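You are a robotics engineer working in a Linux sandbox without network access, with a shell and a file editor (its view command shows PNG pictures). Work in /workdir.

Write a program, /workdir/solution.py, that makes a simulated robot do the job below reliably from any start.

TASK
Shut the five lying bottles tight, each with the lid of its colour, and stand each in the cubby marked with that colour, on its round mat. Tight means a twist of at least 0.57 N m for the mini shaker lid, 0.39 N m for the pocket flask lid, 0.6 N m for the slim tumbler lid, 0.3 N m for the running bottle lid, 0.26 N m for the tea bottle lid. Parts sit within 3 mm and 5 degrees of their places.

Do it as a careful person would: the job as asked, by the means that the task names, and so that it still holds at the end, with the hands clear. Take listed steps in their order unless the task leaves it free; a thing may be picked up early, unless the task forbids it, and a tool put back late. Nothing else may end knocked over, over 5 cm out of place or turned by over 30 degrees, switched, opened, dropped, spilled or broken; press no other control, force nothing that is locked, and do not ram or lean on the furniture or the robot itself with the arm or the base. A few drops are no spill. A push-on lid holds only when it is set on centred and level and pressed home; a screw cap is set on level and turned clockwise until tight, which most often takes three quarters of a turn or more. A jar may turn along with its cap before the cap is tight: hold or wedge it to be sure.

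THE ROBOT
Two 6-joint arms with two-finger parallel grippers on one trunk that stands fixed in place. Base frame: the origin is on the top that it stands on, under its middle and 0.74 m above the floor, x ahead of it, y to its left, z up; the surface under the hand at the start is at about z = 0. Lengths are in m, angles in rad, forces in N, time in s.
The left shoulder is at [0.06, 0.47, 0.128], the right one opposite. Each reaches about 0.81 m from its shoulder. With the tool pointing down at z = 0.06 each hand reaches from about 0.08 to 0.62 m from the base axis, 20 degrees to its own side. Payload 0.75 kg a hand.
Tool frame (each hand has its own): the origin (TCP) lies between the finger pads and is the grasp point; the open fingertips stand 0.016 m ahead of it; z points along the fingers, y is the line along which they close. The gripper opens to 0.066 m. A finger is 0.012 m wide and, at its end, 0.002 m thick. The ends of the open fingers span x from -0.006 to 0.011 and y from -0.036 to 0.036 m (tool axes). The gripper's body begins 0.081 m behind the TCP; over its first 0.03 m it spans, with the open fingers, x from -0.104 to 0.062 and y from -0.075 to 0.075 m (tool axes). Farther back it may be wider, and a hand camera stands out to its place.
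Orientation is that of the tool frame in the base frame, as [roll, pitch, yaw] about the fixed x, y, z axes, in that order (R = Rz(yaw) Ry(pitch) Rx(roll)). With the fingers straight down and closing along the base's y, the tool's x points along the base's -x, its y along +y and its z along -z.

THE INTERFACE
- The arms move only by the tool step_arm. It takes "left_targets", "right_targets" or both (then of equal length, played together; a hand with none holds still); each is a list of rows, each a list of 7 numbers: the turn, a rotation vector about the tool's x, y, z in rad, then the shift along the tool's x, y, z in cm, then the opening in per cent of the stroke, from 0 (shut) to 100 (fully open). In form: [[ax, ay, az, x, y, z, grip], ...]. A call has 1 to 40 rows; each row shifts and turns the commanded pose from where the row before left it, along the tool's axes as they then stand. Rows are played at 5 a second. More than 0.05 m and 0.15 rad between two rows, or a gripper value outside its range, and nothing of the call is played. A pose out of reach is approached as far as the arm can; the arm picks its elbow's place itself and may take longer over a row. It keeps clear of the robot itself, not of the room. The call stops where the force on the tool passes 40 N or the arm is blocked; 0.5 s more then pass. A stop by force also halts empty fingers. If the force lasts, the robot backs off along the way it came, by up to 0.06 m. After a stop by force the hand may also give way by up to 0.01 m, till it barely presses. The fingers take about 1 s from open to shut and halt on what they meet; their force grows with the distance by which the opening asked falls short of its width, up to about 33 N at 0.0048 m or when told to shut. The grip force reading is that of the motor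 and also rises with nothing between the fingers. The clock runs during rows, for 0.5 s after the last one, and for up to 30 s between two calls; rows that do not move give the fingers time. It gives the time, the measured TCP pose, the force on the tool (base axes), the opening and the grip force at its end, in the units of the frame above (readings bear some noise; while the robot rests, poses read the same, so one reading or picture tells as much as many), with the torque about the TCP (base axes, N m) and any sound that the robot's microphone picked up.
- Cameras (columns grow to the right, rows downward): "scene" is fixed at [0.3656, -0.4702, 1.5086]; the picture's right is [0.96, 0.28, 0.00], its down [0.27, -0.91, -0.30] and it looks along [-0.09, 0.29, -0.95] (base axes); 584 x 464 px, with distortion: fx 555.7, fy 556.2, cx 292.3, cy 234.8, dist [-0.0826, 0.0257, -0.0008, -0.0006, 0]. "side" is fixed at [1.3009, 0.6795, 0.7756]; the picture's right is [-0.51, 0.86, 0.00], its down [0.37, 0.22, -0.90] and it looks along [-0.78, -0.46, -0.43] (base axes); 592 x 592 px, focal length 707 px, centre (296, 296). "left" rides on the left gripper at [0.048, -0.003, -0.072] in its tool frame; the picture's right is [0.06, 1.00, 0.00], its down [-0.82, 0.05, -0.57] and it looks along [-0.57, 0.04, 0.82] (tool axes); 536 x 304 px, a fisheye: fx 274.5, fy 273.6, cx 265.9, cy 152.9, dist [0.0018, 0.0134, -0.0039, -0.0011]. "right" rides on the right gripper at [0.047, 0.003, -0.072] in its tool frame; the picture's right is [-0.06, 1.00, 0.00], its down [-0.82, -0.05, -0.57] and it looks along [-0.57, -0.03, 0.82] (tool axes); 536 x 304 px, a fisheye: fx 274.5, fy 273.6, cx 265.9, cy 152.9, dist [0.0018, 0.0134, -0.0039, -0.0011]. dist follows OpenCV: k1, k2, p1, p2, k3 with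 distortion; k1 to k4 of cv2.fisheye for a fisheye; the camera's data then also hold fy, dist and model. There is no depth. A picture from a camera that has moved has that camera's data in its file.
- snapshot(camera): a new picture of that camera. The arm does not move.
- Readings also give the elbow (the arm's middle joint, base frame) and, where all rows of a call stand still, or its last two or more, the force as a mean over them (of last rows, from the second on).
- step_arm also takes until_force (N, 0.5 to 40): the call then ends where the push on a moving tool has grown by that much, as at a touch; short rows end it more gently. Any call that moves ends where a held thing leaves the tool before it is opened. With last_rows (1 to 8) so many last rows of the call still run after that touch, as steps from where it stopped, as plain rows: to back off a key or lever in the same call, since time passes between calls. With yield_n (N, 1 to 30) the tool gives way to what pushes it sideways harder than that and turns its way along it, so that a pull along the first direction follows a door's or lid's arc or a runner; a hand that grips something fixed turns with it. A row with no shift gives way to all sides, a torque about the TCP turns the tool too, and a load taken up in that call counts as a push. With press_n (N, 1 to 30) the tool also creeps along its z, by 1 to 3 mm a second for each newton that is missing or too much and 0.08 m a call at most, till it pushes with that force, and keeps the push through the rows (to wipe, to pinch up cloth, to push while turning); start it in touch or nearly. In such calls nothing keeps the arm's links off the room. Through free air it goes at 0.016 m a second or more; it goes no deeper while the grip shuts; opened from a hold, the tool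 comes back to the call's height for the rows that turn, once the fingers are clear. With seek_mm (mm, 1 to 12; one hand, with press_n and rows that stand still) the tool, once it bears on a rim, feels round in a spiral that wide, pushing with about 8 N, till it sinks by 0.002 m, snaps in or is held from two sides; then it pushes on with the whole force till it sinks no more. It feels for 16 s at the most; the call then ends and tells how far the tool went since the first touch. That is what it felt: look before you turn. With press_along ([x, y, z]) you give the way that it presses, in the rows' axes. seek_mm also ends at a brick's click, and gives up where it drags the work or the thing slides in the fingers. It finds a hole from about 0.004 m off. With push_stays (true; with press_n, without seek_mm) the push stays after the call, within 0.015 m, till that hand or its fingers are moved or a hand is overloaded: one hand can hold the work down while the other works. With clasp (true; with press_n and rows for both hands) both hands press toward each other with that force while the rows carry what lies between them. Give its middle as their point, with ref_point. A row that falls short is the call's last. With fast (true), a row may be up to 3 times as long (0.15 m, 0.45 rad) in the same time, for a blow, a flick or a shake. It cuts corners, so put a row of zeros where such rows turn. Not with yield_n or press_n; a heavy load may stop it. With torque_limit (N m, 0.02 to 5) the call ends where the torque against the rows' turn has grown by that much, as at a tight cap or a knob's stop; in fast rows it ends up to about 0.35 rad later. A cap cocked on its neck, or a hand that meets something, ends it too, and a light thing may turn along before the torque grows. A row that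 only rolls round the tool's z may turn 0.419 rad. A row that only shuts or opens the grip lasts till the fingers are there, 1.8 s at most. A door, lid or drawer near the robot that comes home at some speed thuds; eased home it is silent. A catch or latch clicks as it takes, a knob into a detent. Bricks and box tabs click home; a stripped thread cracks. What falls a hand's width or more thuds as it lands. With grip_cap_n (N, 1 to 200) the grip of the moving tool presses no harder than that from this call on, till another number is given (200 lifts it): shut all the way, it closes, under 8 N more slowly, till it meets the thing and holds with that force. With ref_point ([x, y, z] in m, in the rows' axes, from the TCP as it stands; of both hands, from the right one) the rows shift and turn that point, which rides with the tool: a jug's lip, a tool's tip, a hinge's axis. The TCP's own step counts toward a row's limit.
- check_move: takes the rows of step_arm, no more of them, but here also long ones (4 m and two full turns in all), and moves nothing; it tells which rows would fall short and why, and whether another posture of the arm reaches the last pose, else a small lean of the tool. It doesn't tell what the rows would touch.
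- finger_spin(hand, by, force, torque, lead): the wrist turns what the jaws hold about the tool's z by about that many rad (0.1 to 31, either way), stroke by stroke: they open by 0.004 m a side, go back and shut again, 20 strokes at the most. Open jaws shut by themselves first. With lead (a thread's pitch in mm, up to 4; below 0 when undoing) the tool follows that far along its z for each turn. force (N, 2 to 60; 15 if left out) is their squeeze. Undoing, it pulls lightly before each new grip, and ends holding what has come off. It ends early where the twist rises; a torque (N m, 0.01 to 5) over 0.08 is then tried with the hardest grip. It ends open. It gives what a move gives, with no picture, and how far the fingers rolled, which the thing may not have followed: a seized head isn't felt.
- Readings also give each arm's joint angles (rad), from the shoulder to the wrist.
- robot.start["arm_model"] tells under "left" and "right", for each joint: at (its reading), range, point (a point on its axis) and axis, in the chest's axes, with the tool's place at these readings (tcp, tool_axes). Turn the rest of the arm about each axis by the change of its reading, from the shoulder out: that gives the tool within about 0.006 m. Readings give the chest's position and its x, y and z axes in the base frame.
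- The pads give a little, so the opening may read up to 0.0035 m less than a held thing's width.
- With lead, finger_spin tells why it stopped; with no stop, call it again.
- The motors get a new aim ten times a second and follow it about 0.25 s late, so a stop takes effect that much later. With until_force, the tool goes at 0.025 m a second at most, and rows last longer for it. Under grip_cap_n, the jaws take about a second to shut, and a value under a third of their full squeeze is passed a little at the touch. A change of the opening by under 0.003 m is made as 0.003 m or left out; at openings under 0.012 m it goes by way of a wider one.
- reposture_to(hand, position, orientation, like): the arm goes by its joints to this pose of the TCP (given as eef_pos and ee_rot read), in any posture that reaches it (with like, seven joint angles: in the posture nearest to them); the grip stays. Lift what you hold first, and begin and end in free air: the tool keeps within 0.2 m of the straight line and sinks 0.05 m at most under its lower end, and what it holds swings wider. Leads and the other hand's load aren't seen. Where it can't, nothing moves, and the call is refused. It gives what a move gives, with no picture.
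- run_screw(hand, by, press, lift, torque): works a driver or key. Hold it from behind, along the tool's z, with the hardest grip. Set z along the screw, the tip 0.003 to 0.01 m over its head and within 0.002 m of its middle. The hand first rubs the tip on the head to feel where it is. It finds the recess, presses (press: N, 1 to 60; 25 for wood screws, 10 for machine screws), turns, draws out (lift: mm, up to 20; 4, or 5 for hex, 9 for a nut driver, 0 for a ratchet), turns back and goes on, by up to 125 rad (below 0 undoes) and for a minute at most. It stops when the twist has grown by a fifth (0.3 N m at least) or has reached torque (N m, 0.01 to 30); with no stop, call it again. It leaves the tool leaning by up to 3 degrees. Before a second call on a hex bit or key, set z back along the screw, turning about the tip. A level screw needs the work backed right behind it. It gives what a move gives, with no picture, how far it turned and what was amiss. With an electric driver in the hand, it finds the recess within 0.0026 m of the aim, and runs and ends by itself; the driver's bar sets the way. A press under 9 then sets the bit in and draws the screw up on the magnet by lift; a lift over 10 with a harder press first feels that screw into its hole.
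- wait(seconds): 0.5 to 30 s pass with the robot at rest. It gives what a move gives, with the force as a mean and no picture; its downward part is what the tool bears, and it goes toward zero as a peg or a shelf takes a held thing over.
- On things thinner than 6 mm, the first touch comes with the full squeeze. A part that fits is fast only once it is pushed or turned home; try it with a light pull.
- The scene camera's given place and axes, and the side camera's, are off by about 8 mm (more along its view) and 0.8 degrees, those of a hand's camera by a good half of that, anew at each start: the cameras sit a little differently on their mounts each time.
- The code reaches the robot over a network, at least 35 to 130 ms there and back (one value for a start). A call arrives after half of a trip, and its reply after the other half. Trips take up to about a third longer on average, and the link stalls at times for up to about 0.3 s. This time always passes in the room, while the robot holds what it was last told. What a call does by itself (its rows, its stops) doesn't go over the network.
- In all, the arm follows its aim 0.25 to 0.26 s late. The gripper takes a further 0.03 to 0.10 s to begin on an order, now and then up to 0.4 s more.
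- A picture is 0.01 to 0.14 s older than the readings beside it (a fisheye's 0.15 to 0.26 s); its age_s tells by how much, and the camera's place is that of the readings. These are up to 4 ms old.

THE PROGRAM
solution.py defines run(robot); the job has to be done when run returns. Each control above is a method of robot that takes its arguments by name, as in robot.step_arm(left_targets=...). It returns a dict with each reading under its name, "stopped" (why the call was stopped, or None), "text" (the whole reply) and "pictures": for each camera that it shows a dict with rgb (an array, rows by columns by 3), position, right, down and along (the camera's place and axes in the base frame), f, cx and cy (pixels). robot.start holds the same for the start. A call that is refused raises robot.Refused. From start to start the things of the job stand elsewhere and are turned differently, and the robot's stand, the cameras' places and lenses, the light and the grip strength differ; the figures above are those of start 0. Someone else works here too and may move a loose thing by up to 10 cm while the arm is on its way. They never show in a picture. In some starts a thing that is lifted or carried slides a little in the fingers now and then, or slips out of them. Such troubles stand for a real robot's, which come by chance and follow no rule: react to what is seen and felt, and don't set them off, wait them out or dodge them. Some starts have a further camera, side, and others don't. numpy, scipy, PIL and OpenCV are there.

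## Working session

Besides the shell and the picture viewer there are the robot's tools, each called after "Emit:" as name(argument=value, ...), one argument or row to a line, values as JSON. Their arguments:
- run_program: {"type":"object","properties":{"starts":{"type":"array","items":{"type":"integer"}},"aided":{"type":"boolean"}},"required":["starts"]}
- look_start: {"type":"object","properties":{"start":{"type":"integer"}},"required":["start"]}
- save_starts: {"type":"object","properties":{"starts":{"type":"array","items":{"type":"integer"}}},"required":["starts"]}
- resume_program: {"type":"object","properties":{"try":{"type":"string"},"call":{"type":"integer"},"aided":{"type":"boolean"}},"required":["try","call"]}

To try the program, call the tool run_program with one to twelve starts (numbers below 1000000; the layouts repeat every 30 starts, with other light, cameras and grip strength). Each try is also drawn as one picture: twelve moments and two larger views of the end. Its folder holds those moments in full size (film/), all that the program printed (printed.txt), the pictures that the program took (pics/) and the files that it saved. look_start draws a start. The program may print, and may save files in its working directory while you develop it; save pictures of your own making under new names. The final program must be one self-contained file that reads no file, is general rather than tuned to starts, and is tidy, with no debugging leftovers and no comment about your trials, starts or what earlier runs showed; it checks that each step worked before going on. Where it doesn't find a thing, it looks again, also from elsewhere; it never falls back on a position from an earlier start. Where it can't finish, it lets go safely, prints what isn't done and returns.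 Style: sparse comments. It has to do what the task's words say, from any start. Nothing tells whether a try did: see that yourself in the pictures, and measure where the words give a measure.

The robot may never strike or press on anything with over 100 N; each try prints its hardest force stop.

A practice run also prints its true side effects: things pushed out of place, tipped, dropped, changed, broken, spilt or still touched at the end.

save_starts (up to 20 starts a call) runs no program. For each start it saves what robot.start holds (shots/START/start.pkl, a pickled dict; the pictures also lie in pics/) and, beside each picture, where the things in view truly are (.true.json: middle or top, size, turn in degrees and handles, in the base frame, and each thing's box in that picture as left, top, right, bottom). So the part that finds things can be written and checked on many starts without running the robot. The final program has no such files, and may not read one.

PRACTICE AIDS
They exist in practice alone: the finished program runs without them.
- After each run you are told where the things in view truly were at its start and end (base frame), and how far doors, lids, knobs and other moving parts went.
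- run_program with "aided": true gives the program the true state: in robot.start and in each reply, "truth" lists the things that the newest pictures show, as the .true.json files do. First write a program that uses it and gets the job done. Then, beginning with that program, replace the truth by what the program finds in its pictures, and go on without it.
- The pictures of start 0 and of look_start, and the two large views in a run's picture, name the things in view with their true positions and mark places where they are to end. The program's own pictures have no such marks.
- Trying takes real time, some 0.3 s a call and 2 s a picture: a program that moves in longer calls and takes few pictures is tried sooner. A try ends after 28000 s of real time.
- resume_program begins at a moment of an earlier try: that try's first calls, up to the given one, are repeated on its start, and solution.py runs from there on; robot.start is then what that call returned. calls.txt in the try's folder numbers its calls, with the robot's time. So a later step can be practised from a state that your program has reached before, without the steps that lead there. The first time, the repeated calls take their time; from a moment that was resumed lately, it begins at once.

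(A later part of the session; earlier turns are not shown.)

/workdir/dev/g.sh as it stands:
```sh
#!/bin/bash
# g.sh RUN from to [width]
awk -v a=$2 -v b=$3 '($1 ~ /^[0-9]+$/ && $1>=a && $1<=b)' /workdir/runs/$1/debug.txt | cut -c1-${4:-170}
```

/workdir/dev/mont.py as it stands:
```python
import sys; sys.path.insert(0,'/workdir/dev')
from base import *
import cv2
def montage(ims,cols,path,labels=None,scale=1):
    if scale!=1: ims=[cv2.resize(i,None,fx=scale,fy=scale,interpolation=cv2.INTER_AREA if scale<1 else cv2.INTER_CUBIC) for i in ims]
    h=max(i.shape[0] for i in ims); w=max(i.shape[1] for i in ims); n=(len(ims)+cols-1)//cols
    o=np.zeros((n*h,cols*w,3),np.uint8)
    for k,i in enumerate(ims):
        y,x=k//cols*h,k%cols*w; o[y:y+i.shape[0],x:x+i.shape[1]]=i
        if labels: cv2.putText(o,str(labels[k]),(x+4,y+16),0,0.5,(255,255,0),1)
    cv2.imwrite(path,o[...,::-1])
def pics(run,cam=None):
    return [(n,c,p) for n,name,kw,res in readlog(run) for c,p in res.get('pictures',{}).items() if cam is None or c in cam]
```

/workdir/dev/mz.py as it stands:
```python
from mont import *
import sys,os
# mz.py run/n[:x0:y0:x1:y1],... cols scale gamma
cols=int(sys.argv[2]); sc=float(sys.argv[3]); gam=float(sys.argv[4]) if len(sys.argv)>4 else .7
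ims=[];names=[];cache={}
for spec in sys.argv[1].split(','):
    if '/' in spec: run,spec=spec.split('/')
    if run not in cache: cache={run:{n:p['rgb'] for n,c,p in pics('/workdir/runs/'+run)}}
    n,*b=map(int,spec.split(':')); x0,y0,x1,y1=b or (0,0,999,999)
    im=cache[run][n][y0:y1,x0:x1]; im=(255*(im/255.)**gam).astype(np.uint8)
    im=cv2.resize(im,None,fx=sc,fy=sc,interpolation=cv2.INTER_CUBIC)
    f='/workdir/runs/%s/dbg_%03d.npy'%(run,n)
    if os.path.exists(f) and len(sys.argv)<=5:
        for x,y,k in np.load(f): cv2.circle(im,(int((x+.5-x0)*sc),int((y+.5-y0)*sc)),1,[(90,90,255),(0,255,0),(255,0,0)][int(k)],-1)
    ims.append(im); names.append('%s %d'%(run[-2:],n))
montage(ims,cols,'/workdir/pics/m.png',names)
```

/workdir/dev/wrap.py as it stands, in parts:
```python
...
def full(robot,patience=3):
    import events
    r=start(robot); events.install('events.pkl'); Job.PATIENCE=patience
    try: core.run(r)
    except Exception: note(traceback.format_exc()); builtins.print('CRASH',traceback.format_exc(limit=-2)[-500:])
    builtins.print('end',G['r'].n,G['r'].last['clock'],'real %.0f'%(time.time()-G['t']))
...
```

Emit:
run_program(
  starts=[60000,60001,60002,60003,60004,60005,60006,60007,60008,60009,60010,60011],
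  aided=false,
)

```text
start 60000: the program ran to its end; ended at 1377 s after 776 calls; force stops 0; side effects: none; picture: runs/032_start60000/film.png
truly, at the start (base frame, m): mini shaker middle [0.358, -0.395, 0.028], turned 95.0 degrees; pocket flask middle [0.397, 0.337, 0.024], turned 95.0 degrees; slim tumbler middle [0.408, -0.161, 0.027], turned 103.0 degrees; running bottle middle [0.332, 0.479, 0.027], turned 101.0 degrees; tea bottle middle [0.372, -0.262, 0.026], turned 93.0 degrees; mini shaker lid middle [0.35, 0.063, 0.015], turned 98.0 degrees; pocket flask lid middle [0.422, -0.07, 0.016], turned 97.0 degrees; slim tumbler lid middle [0.328, 0.161, 0.014], turned 100.0 degrees; running bottle lid middle [0.451, 0.048, 0.018], turned 98.0 degrees; tea bottle lid middle [0.384, 0.258, 0.014], turned 94.0 degrees
truly, at the end (base frame, m): mini shaker middle [0.214, 0.178, 0.085], turned 120.0 degrees; pocket flask middle [0.212, -0.207, 0.091], turned 60.0 degrees; slim tumbler middle [0.214, 0.305, 0.08], turned 128.0 degrees; running bottle middle [0.213, -0.078, 0.091], turned 45.0 degrees; tea bottle middle [0.215, 0.05, 0.087], turned 137.0 degrees; mini shaker lid middle [0.214, 0.178, 0.156], turned -128.0 degrees; pocket flask lid middle [0.212, -0.207, 0.17], turned 173.0 degrees; slim tumbler lid middle [0.214, 0.305, 0.145], turned -1.0 degrees; running bottle lid middle [0.213, -0.078, 0.172], turned 164.0 degrees; tea bottle lid middle [0.215, 0.05, 0.16], turned -144.0 degrees

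start 60001: the program ran to its end; ended at 1243 s after 678 calls; force stops 0; side effects: none; picture: runs/032_start60001/film.png
truly, at the start (base frame, m): mini shaker middle [0.433, -0.413, 0.028], turned 99.0 degrees; pocket flask middle [0.381, 0.29, 0.024], turned 93.0 degrees; slim tumbler middle [0.412, -0.194, 0.027], turned 94.0 degrees; running bottle middle [0.301, 0.434, 0.027], turned 109.0 degrees; tea bottle middle [0.377, -0.298, 0.026], turned 89.0 degrees; mini shaker lid middle [0.393, 0.043, 0.015], turned 102.0 degrees; pocket flask lid middle [0.389, -0.118, 0.016], turned 95.0 degrees; slim tumbler lid middle [0.385, 0.137, 0.014], turned 91.0 degrees; running bottle lid middle [0.478, 0.022, 0.018], turned 106.0 degrees; tea bottle lid middle [0.426, 0.221, 0.014], turned 90.0 degrees
truly, at the end (base frame, m): mini shaker middle [0.215, 0.127, 0.085], turned 153.0 degrees; pocket flask middle [0.213, -0.256, 0.091], turned 13.0 degrees; slim tumbler middle [0.214, 0.256, 0.08], turned 124.0 degrees; running bottle middle [0.214, -0.127, 0.091], turned 39.0 degrees; tea bottle middle [0.212, 0.0, 0.087], turned -104.0 degrees; mini shaker lid middle [0.215, 0.127, 0.156], turned -93.0 degrees; pocket flask lid middle [0.213, -0.256, 0.17], turned 38.0 degrees; slim tumbler lid middle [0.214, 0.256, 0.145], turned -133.0 degrees; running bottle lid middle [0.214, -0.127, 0.172], turned 49.0 degrees; tea bottle lid middle [0.212, 0.0, 0.16], turned -97.0 degrees

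start 60002: the program ran to its end; ended at 1724 s after 963 calls; force stops 0; side effects: none; picture: runs/032_start60002/film.png
truly, at the start (base frame, m): mini shaker middle [0.336, -0.409, 0.028], turned 77.0 degrees; pocket flask middle [0.43, 0.309, 0.024], turned 84.0 degrees; slim tumbler middle [0.353, -0.227, 0.027], turned 84.0 degrees; running bottle middle [0.379, 0.4, 0.027], turned 95.0 degrees; tea bottle middle [0.371, -0.306, 0.026], turned 88.0 degrees; mini shaker lid middle [0.469, 0.028, 0.015], turned 80.0 degrees; pocket flask lid middle [0.375, -0.095, 0.016], turned 86.0 degrees; slim tumbler lid middle [0.38, 0.104, 0.014], turned 81.0 degrees; running bottle lid middle [0.451, -0.042, 0.018], turned 92.0 degrees; tea bottle lid middle [0.429, 0.211, 0.014], turned 89.0 degrees
truly, at the end (base frame, m): mini shaker middle [0.215, 0.128, 0.085], turned 156.0 degrees; pocket flask middle [0.214, -0.257, 0.091], turned 10.0 degrees; slim tumbler middle [0.214, 0.256, 0.08], turned 109.0 degrees; running bottle middle [0.213, -0.129, 0.091], turned 29.0 degrees; tea bottle middle [0.211, 0.0, 0.087], turned 153.0 degrees; mini shaker lid middle [0.215, 0.128, 0.156], turned 26.0 degrees; pocket flask lid middle [0.214, -0.257, 0.17], turned -65.0 degrees; slim tumbler lid middle [0.214, 0.256, 0.145], turned -160.0 degrees; running bottle lid middle [0.213, -0.129, 0.172], turned 80.0 degrees; tea bottle lid middle [0.211, 0.0, 0.16], turned -164.0 degrees
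Setback: the left hand is held back on the way to the cubby
Setback: the left hand is held back on the way to the cubby
Setback: the left hand is held back on the way to the cubby
Setback: the left hand is held back on the way to the cubby
Setback: the left hand is held back on the way to the cubby
Setback: the left hand is held back on the way to the cubby
Setback: the left hand is held back on the way to the cubby
Not done: the tea bottle is not on its mat.

start 60003: the program ran to its end; ended at 1142 s after 629 calls; force stops 0; side effects: none; picture: runs/032_start60003/film.png
truly, at the start (base frame, m): mini shaker middle [0.305, -0.413, 0.028], turned 81.0 degrees; pocket flask middle [0.41, 0.28, 0.024], turned 91.0 degrees; slim tumbler middle [0.395, -0.211, 0.027], turned 96.0 degrees; running bottle middle [0.289, 0.399, 0.027], turned 95.0 degrees; tea bottle middle [0.389, -0.31, 0.026], turned 84.0 degrees; mini shaker lid middle [0.412, 0.032, 0.015], turned 84.0 degrees; pocket flask lid middle [0.408, -0.128, 0.016], turned 93.0 degrees; slim tumbler lid middle [0.352, 0.119, 0.014], turned 93.0 degrees; running bottle lid middle [0.361, -0.043, 0.018], turned 92.0 degrees; tea bottle lid middle [0.482, 0.202, 0.014], turned 85.0 degrees
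truly, at the end (base frame, m): mini shaker middle [0.215, 0.127, 0.085], turned 144.0 degrees; pocket flask middle [0.213, -0.256, 0.091], turned 6.0 degrees; slim tumbler middle [0.214, 0.256, 0.08], turned 141.0 degrees; running bottle middle [0.214, -0.128, 0.091], turned 23.0 degrees; tea bottle middle [0.214, 0.0, 0.087], turned 144.0 degrees; mini shaker lid middle [0.215, 0.127, 0.156], turned -132.0 degrees; pocket flask lid middle [0.213, -0.256, 0.17], turned 28.0 degrees; slim tumbler lid middle [0.214, 0.256, 0.145], turned -118.0 degrees; running bottle lid middle [0.214, -0.128, 0.172], turned -56.0 degrees; tea bottle lid middle [0.214, 0.0, 0.16], turned 114.0 degrees

start 60004: the program ran to its end; ended at 1350 s after 757 calls; force stops 0; side effects: none; picture: runs/032_start60004/film.png
truly, at the start (base frame, m): mini shaker middle [0.383, -0.379, 0.028], turned 82.0 degrees; pocket flask middle [0.387, 0.357, 0.024], turned 90.0 degrees; slim tumbler middle [0.371, -0.183, 0.027], turned 86.0 degrees; running bottle middle [0.405, 0.519, 0.027], turned 81.0 degrees; tea bottle middle [0.375, -0.275, 0.026], turned 85.0 degrees; mini shaker lid middle [0.483, 0.068, 0.015], turned 85.0 degrees; pocket flask lid middle [0.376, -0.051, 0.016], turned 92.0 degrees; slim tumbler lid middle [0.386, 0.149, 0.014], turned 83.0 degrees; running bottle lid middle [0.372, 0.072, 0.018], turned 78.0 degrees; tea bottle lid middle [0.462, 0.239, 0.014], turned 86.0 degrees
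truly, at the end (base frame, m): mini shaker middle [0.213, 0.178, 0.085], turned 122.0 degrees; pocket flask middle [0.214, -0.206, 0.091], turned 26.0 degrees; slim tumbler middle [0.213, 0.306, 0.08], turned 129.0 degrees; running bottle middle [0.215, -0.077, 0.091], turned 49.0 degrees; tea bottle middle [0.214, 0.05, 0.087], turned 151.0 degrees; mini shaker lid middle [0.213, 0.178, 0.156], turned 35.0 degrees; pocket flask lid middle [0.214, -0.206, 0.17], turned -60.0 degrees; slim tumbler lid middle [0.213, 0.306, 0.145], turned 140.0 degrees; running bottle lid middle [0.215, -0.077, 0.172], turned 141.0 degrees; tea bottle lid middle [0.214, 0.05, 0.16], turned -126.0 degrees

start 60005: the program ran to its end; ended at 1156 s after 629 calls; force stops 0; side effects: none; picture: runs/032_start60005/film.png
truly, at the start (base frame, m): mini shaker middle [0.339, -0.427, 0.028], turned 88.0 degrees; pocket flask middle [0.399, 0.293, 0.024], turned 90.0 degrees; slim tumbler middle [0.355, -0.2, 0.027], turned 83.0 degrees; running bottle middle [0.41, 0.376, 0.027], turned 92.0 degrees; tea bottle middle [0.416, -0.321, 0.026], turned 88.0 degrees; mini shaker lid middle [0.39, 0.027, 0.015], turned 91.0 degrees; pocket flask lid middle [0.389, -0.114, 0.016], turned 92.0 degrees; slim tumbler lid middle [0.389, 0.13, 0.014], turned 80.0 degrees; running bottle lid middle [0.46, -0.069, 0.018], turned 89.0 degrees; tea bottle lid middle [0.479, 0.196, 0.014], turned 89.0 degrees
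truly, at the end (base frame, m): mini shaker middle [0.213, 0.128, 0.085], turned 101.0 degrees; pocket flask middle [0.213, -0.255, 0.091], turned 14.0 degrees; slim tumbler middle [0.214, 0.255, 0.08], turned 122.0 degrees; running bottle middle [0.214, -0.128, 0.091], turned 24.0 degrees; tea bottle middle [0.214, 0.0, 0.087], turned -90.0 degrees; mini shaker lid middle [0.213, 0.128, 0.156], turned -148.0 degrees; pocket flask lid middle [0.213, -0.255, 0.17], turned 50.0 degrees; slim tumbler lid middle [0.214, 0.255, 0.145], turned -146.0 degrees; running bottle lid middle [0.214, -0.128, 0.172], turned -58.0 degrees; tea bottle lid middle [0.214, 0.0, 0.16], turned -39.0 degrees

start 60006: the program ran to its end; ended at 1295 s after 696 calls; force stops 0; side effects: none; picture: runs/032_start60006/film.png
truly, at the start (base frame, m): mini shaker middle [0.353, -0.421, 0.028], turned 88.0 degrees; pocket flask middle [0.336, 0.293, 0.024], turned 94.0 degrees; slim tumbler middle [0.313, -0.191, 0.027], turned 87.0 degrees; running bottle middle [0.32, 0.434, 0.027], turned 78.0 degrees; tea bottle middle [0.316, -0.298, 0.026], turned 92.0 degrees; mini shaker lid middle [0.4, 0.034, 0.015], turned 91.0 degrees; pocket flask lid middle [0.35, -0.115, 0.016], turned 96.0 degrees; slim tumbler lid middle [0.323, 0.141, 0.014], turned 84.0 degrees; running bottle lid middle [0.265, -0.011, 0.018], turned 75.0 degrees; tea bottle lid middle [0.339, 0.222, 0.014], turned 93.0 degrees
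truly, at the end (base frame, m): mini shaker middle [0.165, 0.127, 0.085], turned 127.0 degrees; pocket flask middle [0.163, -0.256, 0.091], turned 79.0 degrees; slim tumbler middle [0.164, 0.257, 0.08], turned 117.0 degrees; running bottle middle [0.163, -0.128, 0.091], turned 21.0 degrees; tea bottle middle [0.163, -0.001, 0.087], turned 130.0 degrees; mini shaker lid middle [0.165, 0.127, 0.156], turned -120.0 degrees; pocket flask lid middle [0.163, -0.256, 0.17], turned -21.0 degrees; slim tumbler lid middle [0.164, 0.257, 0.145], turned 172.0 degrees; running bottle lid middle [0.163, -0.128, 0.172], turned -30.0 degrees; tea bottle lid middle [0.163, -0.001, 0.16], turned 140.0 degrees

start 60007: the program ran to its end; ended at 1375 s after 736 calls; force stops 0; side effects: none; picture: runs/032_start60007/film.png
truly, at the start (base frame, m): mini shaker middle [0.272, -0.411, 0.028], turned 77.0 degrees; pocket flask middle [0.367, 0.317, 0.024], turned 86.0 degrees; slim tumbler middle [0.314, -0.211, 0.027], turned 85.0 degrees; running bottle middle [0.309, 0.437, 0.027], turned 85.0 degrees; tea bottle middle [0.374, -0.303, 0.026], turned 101.0 degrees; mini shaker lid middle [0.408, 0.026, 0.015], turned 80.0 degrees; pocket flask lid middle [0.328, -0.089, 0.016], turned 88.0 degrees; slim tumbler lid middle [0.336, 0.12, 0.014], turned 82.0 degrees; running bottle lid middle [0.303, -0.011, 0.018], turned 82.0 degrees; tea bottle lid middle [0.318, 0.215, 0.014], turned 102.0 degrees
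truly, at the end (base frame, m): mini shaker middle [0.164, 0.128, 0.085], turned 122.0 degrees; pocket flask middle [0.163, -0.256, 0.091], turned 22.0 degrees; slim tumbler middle [0.165, 0.257, 0.08], turned 139.0 degrees; running bottle middle [0.163, -0.128, 0.091], turned 67.0 degrees; tea bottle middle [0.163, 0.0, 0.087], turned -92.0 degrees; mini shaker lid middle [0.164, 0.128, 0.156], turned 53.0 degrees; pocket flask lid middle [0.163, -0.256, 0.17], turned -149.0 degrees; slim tumbler lid middle [0.165, 0.257, 0.145], turned -139.0 degrees; running bottle lid middle [0.163, -0.128, 0.172], turned -128.0 degrees; tea bottle lid middle [0.163, 0.0, 0.16], turned -68.0 degrees

start 60008: the program ran to its end; ended at 1248 s after 679 calls; force stops 0; side effects: none; picture: runs/032_start60008/film.png
truly, at the start (base frame, m): mini shaker middle [0.325, -0.472, 0.028], turned 95.0 degrees; pocket flask middle [0.37, 0.3, 0.024], turned 87.0 degrees; slim tumbler middle [0.426, -0.198, 0.027], turned 85.0 degrees; running bottle middle [0.341, 0.45, 0.027], turned 101.0 degrees; tea bottle middle [0.388, -0.302, 0.026], turned 84.0 degrees; mini shaker lid middle [0.316, -0.014, 0.015], turned 98.0 degrees; pocket flask lid middle [0.333, -0.106, 0.016], turned 89.0 degrees; slim tumbler lid middle [0.448, 0.133, 0.014], turned 82.0 degrees; running bottle lid middle [0.461, 0.018, 0.018], turned 98.0 degrees; tea bottle lid middle [0.479, 0.211, 0.014], turned 85.0 degrees
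truly, at the end (base frame, m): mini shaker middle [0.214, 0.127, 0.085], turned 137.0 degrees; pocket flask middle [0.213, -0.256, 0.091], turned 22.0 degrees; slim tumbler middle [0.213, 0.256, 0.08], turned 127.0 degrees; running bottle middle [0.213, -0.127, 0.091], turned 32.0 degrees; tea bottle middle [0.214, 0.0, 0.087], turned -90.0 degrees; mini shaker lid middle [0.214, 0.127, 0.156], turned -83.0 degrees; pocket flask lid middle [0.213, -0.256, 0.17], turned 51.0 degrees; slim tumbler lid middle [0.213, 0.256, 0.145], turned 157.0 degrees; running bottle lid middle [0.213, -0.127, 0.172], turned 100.0 degrees; tea bottle lid middle [0.214, 0.0, 0.16], turned -80.0 degrees

start 60009: the program ran to its end; ended at 1455 s after 840 calls; force stops 0; side effects: none; picture: runs/032_start60009/film.png
truly, at the start (base frame, m): mini shaker middle [0.431, -0.362, 0.028], turned 93.0 degrees; pocket flask middle [0.392, 0.345, 0.024], turned 81.0 degrees; slim tumbler middle [0.429, -0.134, 0.027], turned 99.0 degrees; running bottle middle [0.329, 0.492, 0.027], turned 87.0 degrees; tea bottle middle [0.402, -0.263, 0.026], turned 87.0 degrees; mini shaker lid middle [0.439, 0.096, 0.015], turned 96.0 degrees; pocket flask lid middle [0.314, -0.055, 0.016], turned 83.0 degrees; slim tumbler lid middle [0.371, 0.193, 0.014], turned 96.0 degrees; running bottle lid middle [0.342, 0.044, 0.018], turned 84.0 degrees; tea bottle lid middle [0.474, 0.253, 0.014], turned 88.0 degrees
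truly, at the end (base frame, m): mini shaker middle [0.215, 0.178, 0.085], turned 121.0 degrees; pocket flask middle [0.214, -0.205, 0.091], turned 20.0 degrees; slim tumbler middle [0.213, 0.306, 0.08], turned 109.0 degrees; running bottle middle [0.214, -0.078, 0.091], turned 49.0 degrees; tea bottle middle [0.214, 0.05, 0.087], turned 135.0 degrees; mini shaker lid middle [0.215, 0.178, 0.156], turned 107.0 degrees; pocket flask lid middle [0.214, -0.205, 0.17], turned -83.0 degrees; slim tumbler lid middle [0.213, 0.306, 0.145], turned -144.0 degrees; running bottle lid middle [0.214, -0.078, 0.172], turned -3.0 degrees; tea bottle lid middle [0.214, 0.05, 0.16], turned 146.0 degrees

start 60010: the program ran to its end; ended at 1265 s after 722 calls; force stops 0; side effects: none; picture: runs/032_start60010/film.png
truly, at the start (base frame, m): mini shaker middle [0.277, -0.398, 0.028], turned 86.0 degrees; pocket flask middle [0.406, 0.313, 0.024], turned 85.0 degrees; slim tumbler middle [0.393, -0.194, 0.027], turned 98.0 degrees; running bottle middle [0.37, 0.428, 0.027], turned 87.0 degrees; tea bottle middle [0.422, -0.32, 0.026], turned 92.0 degrees; mini shaker lid middle [0.347, 0.055, 0.015], turned 89.0 degrees; pocket flask lid middle [0.359, -0.092, 0.016], turned 87.0 degrees; slim tumbler lid middle [0.341, 0.135, 0.014], turned 95.0 degrees; running bottle lid middle [0.384, -0.02, 0.018], turned 84.0 degrees; tea bottle lid middle [0.443, 0.201, 0.014], turned 93.0 degrees
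truly, at the end (base frame, m): mini shaker middle [0.214, 0.128, 0.085], turned 147.0 degrees; pocket flask middle [0.214, -0.256, 0.091], turned 78.0 degrees; slim tumbler middle [0.213, 0.256, 0.08], turned 109.0 degrees; running bottle middle [0.213, -0.129, 0.091], turned 23.0 degrees; tea bottle middle [0.214, -0.001, 0.087], turned 110.0 degrees; mini shaker lid middle [0.214, 0.128, 0.156], turned -113.0 degrees; pocket flask lid middle [0.214, -0.256, 0.17], turned -43.0 degrees; slim tumbler lid middle [0.213, 0.256, 0.145], turned -3.0 degrees; running bottle lid middle [0.213, -0.129, 0.172], turned -63.0 degrees; tea bottle lid middle [0.214, -0.001, 0.16], turned 5.0 degrees

start 60011: the program ran to its end; ended at 1275 s after 695 calls; force stops 0; side effects: none; picture: runs/032_start60011/film.png
truly, at the start (base frame, m): mini shaker middle [0.266, -0.346, 0.028], turned 82.0 degrees; pocket flask middle [0.412, 0.339, 0.024], turned 92.0 degrees; slim tumbler middle [0.438, -0.147, 0.027], turned 88.0 degrees; running bottle middle [0.349, 0.464, 0.027], turned 93.0 degrees; tea bottle middle [0.368, -0.253, 0.026], turned 85.0 degrees; mini shaker lid middle [0.366, 0.1, 0.015], turned 85.0 degrees; pocket flask lid middle [0.417, -0.069, 0.016], turned 94.0 degrees; slim tumbler lid middle [0.442, 0.185, 0.014], turned 85.0 degrees; running bottle lid middle [0.409, 0.02, 0.018], turned 90.0 degrees; tea bottle lid middle [0.456, 0.261, 0.014], turned 86.0 degrees
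truly, at the end (base frame, m): mini shaker middle [0.214, 0.178, 0.085], turned 135.0 degrees; pocket flask middle [0.213, -0.206, 0.091], turned 76.0 degrees; slim tumbler middle [0.214, 0.306, 0.08], turned 123.0 degrees; running bottle middle [0.211, -0.079, 0.091], turned 47.0 degrees; tea bottle middle [0.214, 0.049, 0.087], turned 128.0 degrees; mini shaker lid middle [0.214, 0.178, 0.156], turned 130.0 degrees; pocket flask lid middle [0.213, -0.206, 0.17], turned 82.0 degrees; slim tumbler lid middle [0.214, 0.306, 0.145], turned -140.0 degrees; running bottle lid middle [0.211, -0.079, 0.172], turned -90.0 degrees; tea bottle lid middle [0.214, 0.049, 0.16], turned 147.0 degrees
```

```bash
cd /workdir; ls runs/032_start60002 runs/032_start60002/film; head -c 600 runs/032_start60002/calls.txt; echo; wc -l runs/032_start60002/calls.txt; ls runs/032_start60002/pics | wc -l; cat runs/032_start60002/printed.txt
```

```text
runs/032_start60002:
calls.txt
film
film.png
pics
printed.txt
solution.py

runs/032_start60002/film:
00_0s.png
01_76s.png
02_127s.png
03_264s.png
04_472s.png
05_693s.png
06_850s.png
07_1127s.png
08_1403s.png
09_1581s.png
10_1637s.png
11_1724s.png
1 5.3 s step_arm
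2 8.8 s step_arm
3 8.9 s snapshot
4 18.6 s step_arm
5 18.7 s snapshot
6 22.7 s step_arm
7 22.8 s snapshot
8 27.1 s step_arm
9 27.2 s snapshot
10 31.9 s step_arm
11 34.4 s step_arm
12 34.5 s snapshot
13 38.5 s step_arm
14 38.5 s snapshot
15 42.6 s step_arm
16 42.7 s snapshot
17 47.2 s step_arm
18 47.3 s snapshot
19 53.3 s step_arm
20 53.4 s snapshot
21 55.1 s step_arm
22 55.1 s snapshot
23 56.6 s step_arm
24 58.5 s step_arm
25 58.6 s snapshot
26 59.9 s step_arm
27 61.1 s step_arm
28 62.3 s step_arm
29 64.2 s step_arm
30 65.8 s step_arm
31 65.8 s snapshot
32 71.0 s step_arm
33 7
963 runs/032_start60002/calls.txt
482
Setback: the left hand is held back on the way to the cubby
Setback: the left hand is held back on the way to the cubby
Setback: the left hand is held back on the way to the cubby
Setback: the left hand is held back on the way to the cubby
Setback: the left hand is held back on the way to the cubby
Setback: the left hand is held back on the way to the cubby
Setback: the left hand is held back on the way to the cubby
Not done: the tea bottle is not on its mat.
```

View /workdir/runs/032_start60002/film.png

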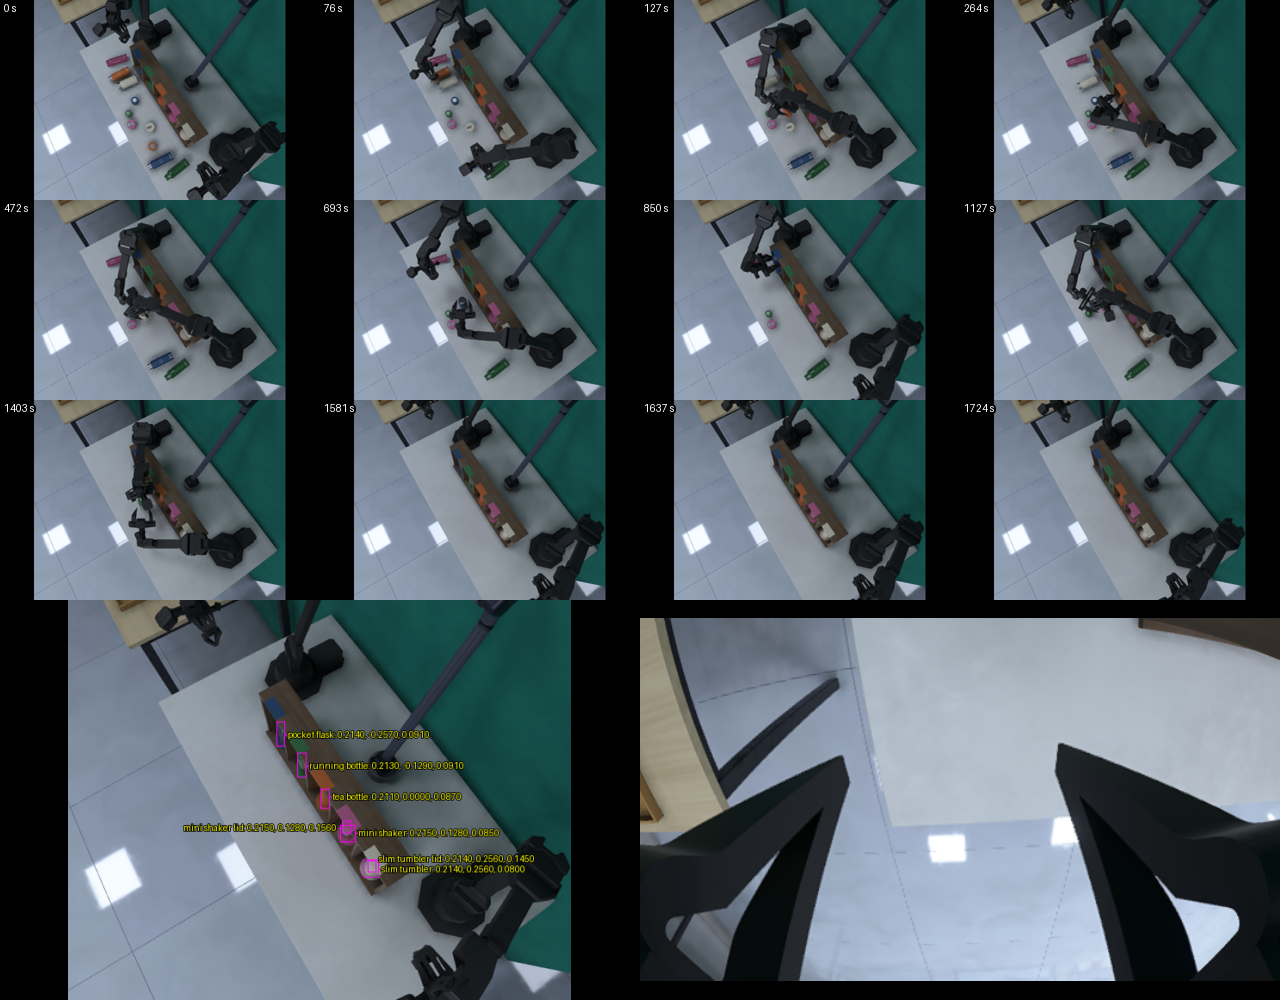

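```bash
cd /workdir; cp solution.py dev/solution_032.py; cat > solution.py <<'E'
import sys; sys.path.insert(0,'/workdir/dev')
from wrap import *
def run(robot): full(robot,2)
E
grep -n "sys.path" runs/031_start50015/solution.py
```

```text
1:import sys; sys.path.insert(0,'/workdir/dev')
```

Emit:
run_program(
  starts=[60002,60011],
  aided=true,
)

```text
start 60002: the program ran to its end; ended at 355 s after 192 calls; force stops 1, the hardest at 40 N; side effects: none; picture: runs/033_start60002/film.png
truly, at the start (base frame, m): mini shaker middle [0.336, -0.409, 0.028], turned 77.0 degrees; pocket flask middle [0.43, 0.309, 0.024], turned 84.0 degrees; slim tumbler middle [0.353, -0.227, 0.027], turned 84.0 degrees; running bottle middle [0.379, 0.4, 0.027], turned 95.0 degrees; tea bottle middle [0.371, -0.306, 0.026], turned 88.0 degrees; mini shaker lid middle [0.469, 0.028, 0.015], turned 80.0 degrees; pocket flask lid middle [0.375, -0.095, 0.016], turned 86.0 degrees; slim tumbler lid middle [0.38, 0.104, 0.014], turned 81.0 degrees; running bottle lid middle [0.451, -0.042, 0.018], turned 92.0 degrees; tea bottle lid middle [0.429, 0.211, 0.014], turned 89.0 degrees
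truly, at the end (base frame, m): mini shaker middle [0.336, -0.409, 0.028], turned 77.0 degrees; pocket flask middle [0.43, 0.309, 0.024], turned 84.0 degrees; slim tumbler middle [0.353, -0.227, 0.027], turned 84.0 degrees; running bottle middle [0.379, 0.4, 0.027], turned 95.0 degrees; tea bottle middle [0.211, 0.0, 0.087], turned 157.0 degrees; mini shaker lid middle [0.469, 0.028, 0.015], turned 80.0 degrees; pocket flask lid middle [0.375, -0.095, 0.016], turned 86.0 degrees; slim tumbler lid middle [0.38, 0.104, 0.014], turned 81.0 degrees; running bottle lid middle [0.451, -0.042, 0.018], turned 92.0 degrees; tea bottle lid middle [0.211, 0.0, 0.16], turned -163.0 degrees
154 Setback: the left hand is held back on the way to the cubby
187 Setback: the left arm was stopped: stopped in row 4 (left hand): the force on the tool passed its limit at 40 N (the readings are from after the stop); the com
192 Not done: the mini shaker is not shut tight.
192 Not done: the mini shaker is not on its mat.
192 Not done: the pocket flask is not shut tight.
192 Not done: the pocket flask is not on its mat.
192 Not done: the slim tumbler is not shut tight.
192 Not done: the slim tumbler is not on its mat.
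192 Not done: the running bottle is not shut tight.
192 Not done: the running bottle is not on its mat.
192 Not done: the tea bottle is not on its mat.
end 192 355.4 real 581

start 60011: the program ran to its end; ended at 1260 s after 706 calls; force stops 0; side effects: none; picture: runs/033_start60011/film.png
truly, at the start (base frame, m): mini shaker middle [0.266, -0.346, 0.028], turned 82.0 degrees; pocket flask middle [0.412, 0.339, 0.024], turned 92.0 degrees; slim tumbler middle [0.438, -0.147, 0.027], turned 88.0 degrees; running bottle middle [0.349, 0.464, 0.027], turned 93.0 degrees; tea bottle middle [0.368, -0.253, 0.026], turned 85.0 degrees; mini shaker lid middle [0.366, 0.1, 0.015], turned 85.0 degrees; pocket flask lid middle [0.417, -0.069, 0.016], turned 94.0 degrees; slim tumbler lid middle [0.442, 0.185, 0.014], turned 85.0 degrees; running bottle lid middle [0.409, 0.02, 0.018], turned 90.0 degrees; tea bottle lid middle [0.456, 0.261, 0.014], turned 86.0 degrees
truly, at the end (base frame, m): mini shaker middle [0.214, 0.179, 0.085], turned 130.0 degrees; pocket flask middle [0.212, -0.206, 0.091], turned 78.0 degrees; slim tumbler middle [0.212, 0.307, 0.08], turned 128.0 degrees; running bottle middle [0.212, -0.079, 0.091], turned 49.0 degrees; tea bottle middle [0.216, 0.05, 0.087], turned 144.0 degrees; mini shaker lid middle [0.214, 0.179, 0.156], turned 126.0 degrees; pocket flask lid middle [0.212, -0.206, 0.17], turned 82.0 degrees; slim tumbler lid middle [0.212, 0.307, 0.145], turned -144.0 degrees; running bottle lid middle [0.212, -0.079, 0.172], turned -114.0 degrees; tea bottle lid middle [0.216, 0.05, 0.16], turned 159.0 degrees
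end 706 1259.5 real 2254
```

```bash
cd /workdir/dev; sh g.sh 033_start60002 92 192 170 | grep -v -E "Traceback" | cut -c1-150; grep -E "off (gr|or|bl|cr)" ../runs/033_start60011/debug.txt | tr '\n' ';' | sed 's/  */ /g'
```

```text
95   roll 0.03 of 0.30 {'torque_limit': 0.312} STOP tw -0.39 hw 48.1 turned 9.2 
96   roll 0.05 of 0.07 {}  tw 0.55 hw 48.1 turned 9.2 
98   glide l [-0.7  0.   4.5 -0.3 -0.1 -0.3] q3 0.61
98 > release right
100   glide r [-0.5  0.1 -4.3 -0.3  0.6  0. ] q3 1.42
101 look right d2.6 bl:55/5(6,-2,-0) gr:18/0(6,1,-1|3d) orS:82/11(7,-4,0) 
101 > next_step
102 look scene d0.6 pi:29/0(7,-3,-0) bl:50/0(5,-1,-0) cr:26/0(7,-2,0) gr:49/0(4,-1,-1) orS:16/0(5,-1,0) piL:24/1(6,-0,0) crL:25/0(6,-2,0) grL:19/1(6,-
102 STEP shelve orS l 199.0 
103 > pick left orS
105 look left d0.4 rack:39/3 cr:34/2(6,-1,0) orS:126/1(4,-1,0) piL:19/0(3,0,0) blL:59/0(5,-0,0) crL:39/0(5,-1,0) 
106   glide l [ 2.1  1.  -1.1  0.1  0.1  0.1] q3 1.46
107 look left d0.5 rack:38/3 cr:22/1(7,-2,0) orS:122/5(5,-1,0) piL:18/0(3,1,0) blL:58/1(5,-0,0) crL:32/0(5,-1,0) 
108   glide l [ 0.1 -0.5 -1.3  0.2  0.   0.2] q3 1.47
109   glide l [-0.5 -0.4 -1.7  0.1  0.3  0.1] q3 1.48
110 look left d0.2 rack:8/0 cr:20/0(7,-1,0) orS:140/0(4,-1,0) piL:9/0(3,0,0) blL:19/0(5,-0,0) 
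110 > close_on left orS
111   glide l [ 0.3 -0.7 -0.8  0.   0.   0.3] q3 1.48
112   glide l [-0.6 -0.1  0.2  0.1 -0.1 -0.3] q3 1.47
114   glide l [-0.9  0.9 -5.8  0.5  0.4 -0.4] q3 1.44
115 look left d0.4 cr:27/0(7,-1,0) orS*:137/0(4,0,0) crL:8/1(4,-1,0) 
115 > carry_in left
117 look left d0.7 rack:35/2 pi:24/1(10,-1,-0) cr:22/0(6,-1,0) orS*:147/0(4,-2,0) 
118   glide l [ 0.7 -0.   0.4 -0.1 -0.3 -0. ] q3 1.02
120 look left d0.5 rack:29/1 pi:8/1(10,-1,-0|2d) orS*:151/0(4,-2,0) 
122 look left d0.4 rack:9/0 orS*:148/0(5,-1,1) 
123   glide l [ 1.3 -1.1  0.9 -0.3 -0.5  0.1] q3 0.74
124 > seat left
125 look left d0.8 rack:23/0 orS*:111/0(5,-2,0) 
126   glide l [-1.9 -0.4  0.1 -0.2 -0.1 -0.2] q3 0.81
127   glide l [-0.3  1.2 -1.2  0.2  0.4 -0.3] q3 0.81
128   glide l [ 0.   0.2 -1.7  0.1  0.2 -0. ] q3 0.81
129   glide l [ 0.4  0.2 -1.6  0.2  0.1  0.1] q3 0.81
130   glide l [ 1.  -0.5  0.3 -0.1 -0.1  0. ] q3 0.80
130 > lower left
131   glide l [ 1.1 -0.7  2.7 -0.3 -0.5  0.2] q3 0.82
131   off orS held [ 2.2 -1.5]
132   glide l [-0.3  0.2 -2.2  0.3  0.3 -0.1] q3 0.80
133 look left d0.2 rack:23/0 orS*:114/0(6,-2,-0) 
134   glide l [ 0.1 -1.2  2.8 -0.2 -0.4  0.2] q3 0.81
135   glide l [-1.   0.2  0.3 -0.2  0.1 -0.1] q3 0.82
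135 > lower left
136   glide l [-1.1  0.1  2.7 -0.3  0.1 -0. ] q3 0.84
136   off orS held [-1.7 -0.2]
137   glide l [ 0.   1.6 -4.7  0.3  0.4 -0.2] q3 0.83
138   glide l [1.1 0.3 0.9 0.2 0.  0. ] q3 0.81
139 look left d0.3 rack:22/2 orS*:112/0(6,-0,-0) 
140   glide l [-0.4  0.1  0.2  0.2  0.1 -0.1] q3 0.81
140 > lower left
141   glide l [ 0.1 -1.7  2.3 -0.3 -0.1  0.3] q3 0.82
141   off orS held [ 0.2 -2. ]
142   glide l [-0.1  0.2 -4.1  0.2 -0.1  0. ] q3 0.82
143   glide l [ 0.2  0.5  0.4  0.3  0.1 -0. ] q3 0.81
144 look left d0.2 rack:27/1 orS*:114/0(7,-1,-0) 
145   glide l [ 0.2 -0.3  3.2 -0.3 -0.4 -0.1] q3 0.81
146   glide l [-0.1 -0.1 -1.   0.1  0.1  0.1] q3 0.82
146 > lower left
147   glide l [-0.2 -0.   2.3 -0.1  0.2  0.1] q3 0.83
147   off orS held [-0.8  0.5]
147 > release left
150 look left d0.5 rack:41/0 orS:60/1(4,-2,0) 
150   off orS  [-3.3  0.2]
150   off orS  [-3.3  0.2]
151   glide l [ 1.4  0.4 -0.8  0.3  0.2  0.4] q3 0.86
153 look left d0.3 rack:37/0 orS:79/8(5,-2,0) 
154 Setback: the left hand is held back on the way to the cubby
154 > let_go
154 > free_hand right
155   glide r [ 0.3 -0.5 -2.   0.1  0.3 -0. ] q3 1.70
155 > free_hand left
156   glide l [-10.9  -1.4  -0.1   0.3   0.4  -1.6] q3 0.80
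158 > survey
159 look scene d0.4 pi:60/0(7,-2,-0) bl:50/0(4,-0,-0) cr:43/0(6,-2,0) gr:50/0(3,-2,-1) piL:25/0(5,0,0) blL:52/0(5,-1,0) crL:25/1(5,-2,0) grL:27/0(4,-0
161 look left d0.6 rack:16/0 bl:37/1(2,-1,-0) gr:96/0(1,-2,-1) crL:30/1(4,0,0) 
163 look left d0.2 bl:63/0(3,-2,-0) gr:62/1(1,-2,-1) piL:26/0(4,-1,0) blL:45/0(5,-2,0) crL:23/0(4,-1,0) grL:27/0(5,-2,0) 
165 look left d0.5 rack:157/0 pi:39/1(8,-1,-0) bl:46/0(2,-1,-0) cr:38/1(7,-2,0|3d) gr:19/0(1,-1,-1) blL:58/0(5,-1,0) crL:8/0(4,-1,0) 
168 look right d1.0 rack:9/0 pi:74/0(7,-2,-0) cr:45/0(6,-2,0) blL:59/0(5,-1,0) 
170 look right d0.8 pi:65/1(7,-2,-0) cr:44/0(6,-2,0) piL:27/0(3,0,0) blL:43/0(5,-1,0) crL:22/0(4,-1,0) grL:28/0(4,-1,0) 
172 look right d0.9 rack:171/0 pi:24/0(8,-3,-0) bl:30/4(3,-1,-0) cr:62/0(6,-3,0) gr:31/0(1,-1,-1) crL:31/1(4,-1,0) 
173 > next_step
174 look scene d0.2 pi:49/0(7,-3,-0) bl:50/0(3,-0,-0) cr:42/0(6,-2,0) gr:50/0(2,-2,-1) piL:25/0(5,0,0) blL:52/0(5,-1,0) crL:25/1(5,-2,0) grL:27/0(4,-0
174 STEP shelve orS l 322.2 
177 look left d0.7 rack:76/5 pi:21/1(10,0,-0) cr:19/0(6,-1,0) orS:53/0(5,-2,0) 
178   glide l [ 0.3 -0.6  1.9 -0.  -0.3  0.1] q3 1.07
179   glide l [ 0.3 -0.7 -1.7  0.   0.1 -0.1] q3 1.07
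181 look left d0.4 rack:40/1 orS:67/5(4,-2,0) 
181   off orS  [-2.8  0.5]
182   glide l [ 0.2 -0.1  0.2 -0.1  0.  -0.1] q3 0.85
184 look left d0.4 rack:36/0 orS:86/7(5,-2,0) 
186 look left d0.4 rack:30/2 orS:106/3(5,-2,0) 
186 > close_on left orS
187   event None stopped in row 4 (left hand): the force on the tool passed its limit at 40 N (the readings are from after the stop); the commanded po
187 Setback: the left arm was stopped: stopped in row 4 (left hand): the force on the tool passed its limit at 40 N (the readings are from after the s
187 > let_go
187 > free_hand right
188   glide r [ 0.7  1.3 -2.4  0.1  0.7  0.1] q3 1.70
188 > free_hand left
189   glide l [-0.9  0.3  3.7 -0.3 -0.2 -0.1] q3 0.79
191 > let_go
191 > free_hand right
191 > free_hand left
192   glide l [-2.6 -0.9 -3.3 -0.1  0.3  0. ] q3 1.73
192 Not done: the mini shaker is not shut tight.
192 Not done: the mini shaker is not on its mat.
192 Not done: the pocket flask is not shut tight.
192 Not done: the pocket flask is not on its mat.
192 Not done: the slim tumbler is not shut tight.
192 Not done: the slim tumbler is not on its mat.
192 Not done: the running bottle is not shut tight.
192 Not done: the running bottle is not on its mat.
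192 Not done: the tea bottle is not on its mat.
126 off orS held [ 1.4 -3.6];134 off orS held [ 0.4 -1.4];141 off orS held [-0. 0.];144 off orS [ 1.3 -0.1];144 off orS [ 1.3 -0.1];147 off orS [ 1.7 -0.1];268 off blS held [-0.6 2.6];274 off blS held [ 0.2 -1.5];280 off blS held [-0.2 0.7];283 off blS [-0.1 0.8];283 off blS [-0.1 0.8];286 off blS [0.1 0.8];505 off crS held [ 1.1 -0.8];510 off crS held [ 1.9 -0.7];513 off crS held [ 0.9 -0.9];516 off crS [ 2.3 -0.9];516 off crS [ 2.3 -0.9];528 off crS held [-0.4 -0.7];534 off crS held [ 1. -0.2];540 off crS held [-2.4 -0.3];544 off crS held [ 0.4 -0.1];547 off crS held [0.7 0.6];552 off crS held [-2.1 0.8];555 off crS [-0.4 0.7];555 off crS [-0.4 0.7];558 off crS [-0.6 0.7];692 off grS held [0.1 2. ];698 off grS held [ 0.1 -1.1];701 off grS [-0.4 -1.4];701 off grS [-0.4 -1.4];704 off grS [-0.1 -1.9];
```

```bash
cd /workdir/dev; cat f1.py; OMP_NUM_THREADS=1 python3 f1.py 033_start60002 left 146 158;  OMP_NUM_THREADS=1 python3 f1.py 033_start60002 left 180 190; OMP_NUM_THREADS=1 python3 mz.py 033_start60002/144,150,153,184,186 3 1.1 0.7
```

```text
from base import *
import sys
np.set_printoptions(precision=3,suppress=True,linewidth=200)
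run,side,a,b=sys.argv[1:5]
for n,k,kw,r in readlog('/workdir/runs/'+run):
    if int(a)<=n<=int(b) and k=='step_arm' and side+'_targets' in kw:
        print(n,len(kw[side+'_targets']),np.array(r[side+'_eef_pos'])*1000,'F',r[side+'_contact_force'],'w %.1f'%(r[side+'_width']*1000),'q',joints(r,side),'el',np.array(r[side+'_elbow'])*1000,(r['stopped'] or '')[:30],r.get('sound') or '')
146 3 [213.2   0.8 125.5] F [3.6, -4.8, 1.5] w 50.6 q [0.963 0.89  0.82  0.888 1.981 1.154] el [215.1 248.1 270.1]  
147 4 [213.    1.2 120.8] F [3.6, -5.7, 5.4] w 50.6 q [0.963 0.892 0.834 0.885 1.972 1.138] el [215.1 248.1 270.1]  
148 2 [213.6  -0.6 120.8] F [3.8, -9.7, 0.7] w 57.0 q [0.962 0.892 0.836 0.89  1.963 1.14 ] el [215.1 248.1 270.1]  
149 10 [262.5  14.2 136.8] F [12.6, -15.1, -0.9] w 57.6 q [0.86  0.853 0.829 0.878 1.944 1.197] el [233.1 269.  280. ]  
151 3 [261.1  13.5 137.7] F [14.1, -15.4, -0.2] w 57.6 q [0.86  0.836 0.86  0.883 1.922 1.197] el [230.9 270.8 285.1]  
152 6 [240.    6.2 131.1] F [-9.1, 11.2, -1.1] w 57.6 q [0.913 0.869 0.819 0.869 1.955 1.175] el [223.9 258.1 276. ]  
154 7 [237.    5.4 128.1] F [26.3, -22.6, 5.2] w 55.8 q [0.92  0.859 0.84  0.853 1.937 1.126] el [221.  257.9 279.2]  
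156 4 [235.8   5.1 127.8] F [-5.2, 12.2, 1.4] w 57.1 q [0.927 0.883 0.799 0.855 1.969 1.136] el [221.9 255.  273. ]  
157 35 [273.5 549.7 296.9] F [6.0, -0.1, 4.4] w 57.6 q [-0.286 -0.394  1.737 -0.084  1.822 -0.367] el [  1.7 453.  428. ]  
158 2 [273.8 550.3 297. ] F [3.9, 2.4, 4.1] w 65.6 q [-0.286 -0.394  1.737 -0.087  1.82  -0.368] el [  1.7 453.  428. ]  
180 8 [259.4  14.1 134.8] F [-9.3, 10.1, 0.6] w 57.6 q [0.857 0.848 0.867 0.911 1.93  1.19 ] el [233.  270.  281.9]  
182 3 [259.7  12.9 137.8] F [-6.4, 8.9, -3.0] w 57.6 q [0.859 0.85  0.853 0.911 1.936 1.19 ] el [233.  270.  281.9]  
183 6 [239.8   4.3 131.1] F [-11.2, 14.4, -0.5] w 57.6 q [0.909 0.895 0.789 0.901 1.977 1.178] el [226.9 256.1 268.9]  
185 7 [222.9   0.3 123.7] F [19.1, -23.2, 1.9] w 56.2 q [0.944 0.885 0.829 0.885 1.955 1.141] el [217.9 250.8 272.1]  
187 4 [222.2  -0.7 123.6] F [1.2, -4.9, 0.1] w 56.3 q [0.944 0.876 0.846 0.89  1.939 1.136] el [217.9 252.1 273.9] stopped in row 4 (left hand):  
189 4 [231.    2.2 127.8] F [-12.0, 15.4, -1.4] w 57.6 q [0.93  0.897 0.794 0.89  1.977 1.15 ] el [222. 252. 269.]  
190 31 [266.5 554.2 293.9] F [6.1, 1.4, 4.7] w 57.6 q [-0.325 -0.415  1.763 -0.072  1.81  -0.368] el [ -3.  449.  426.8]  
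```

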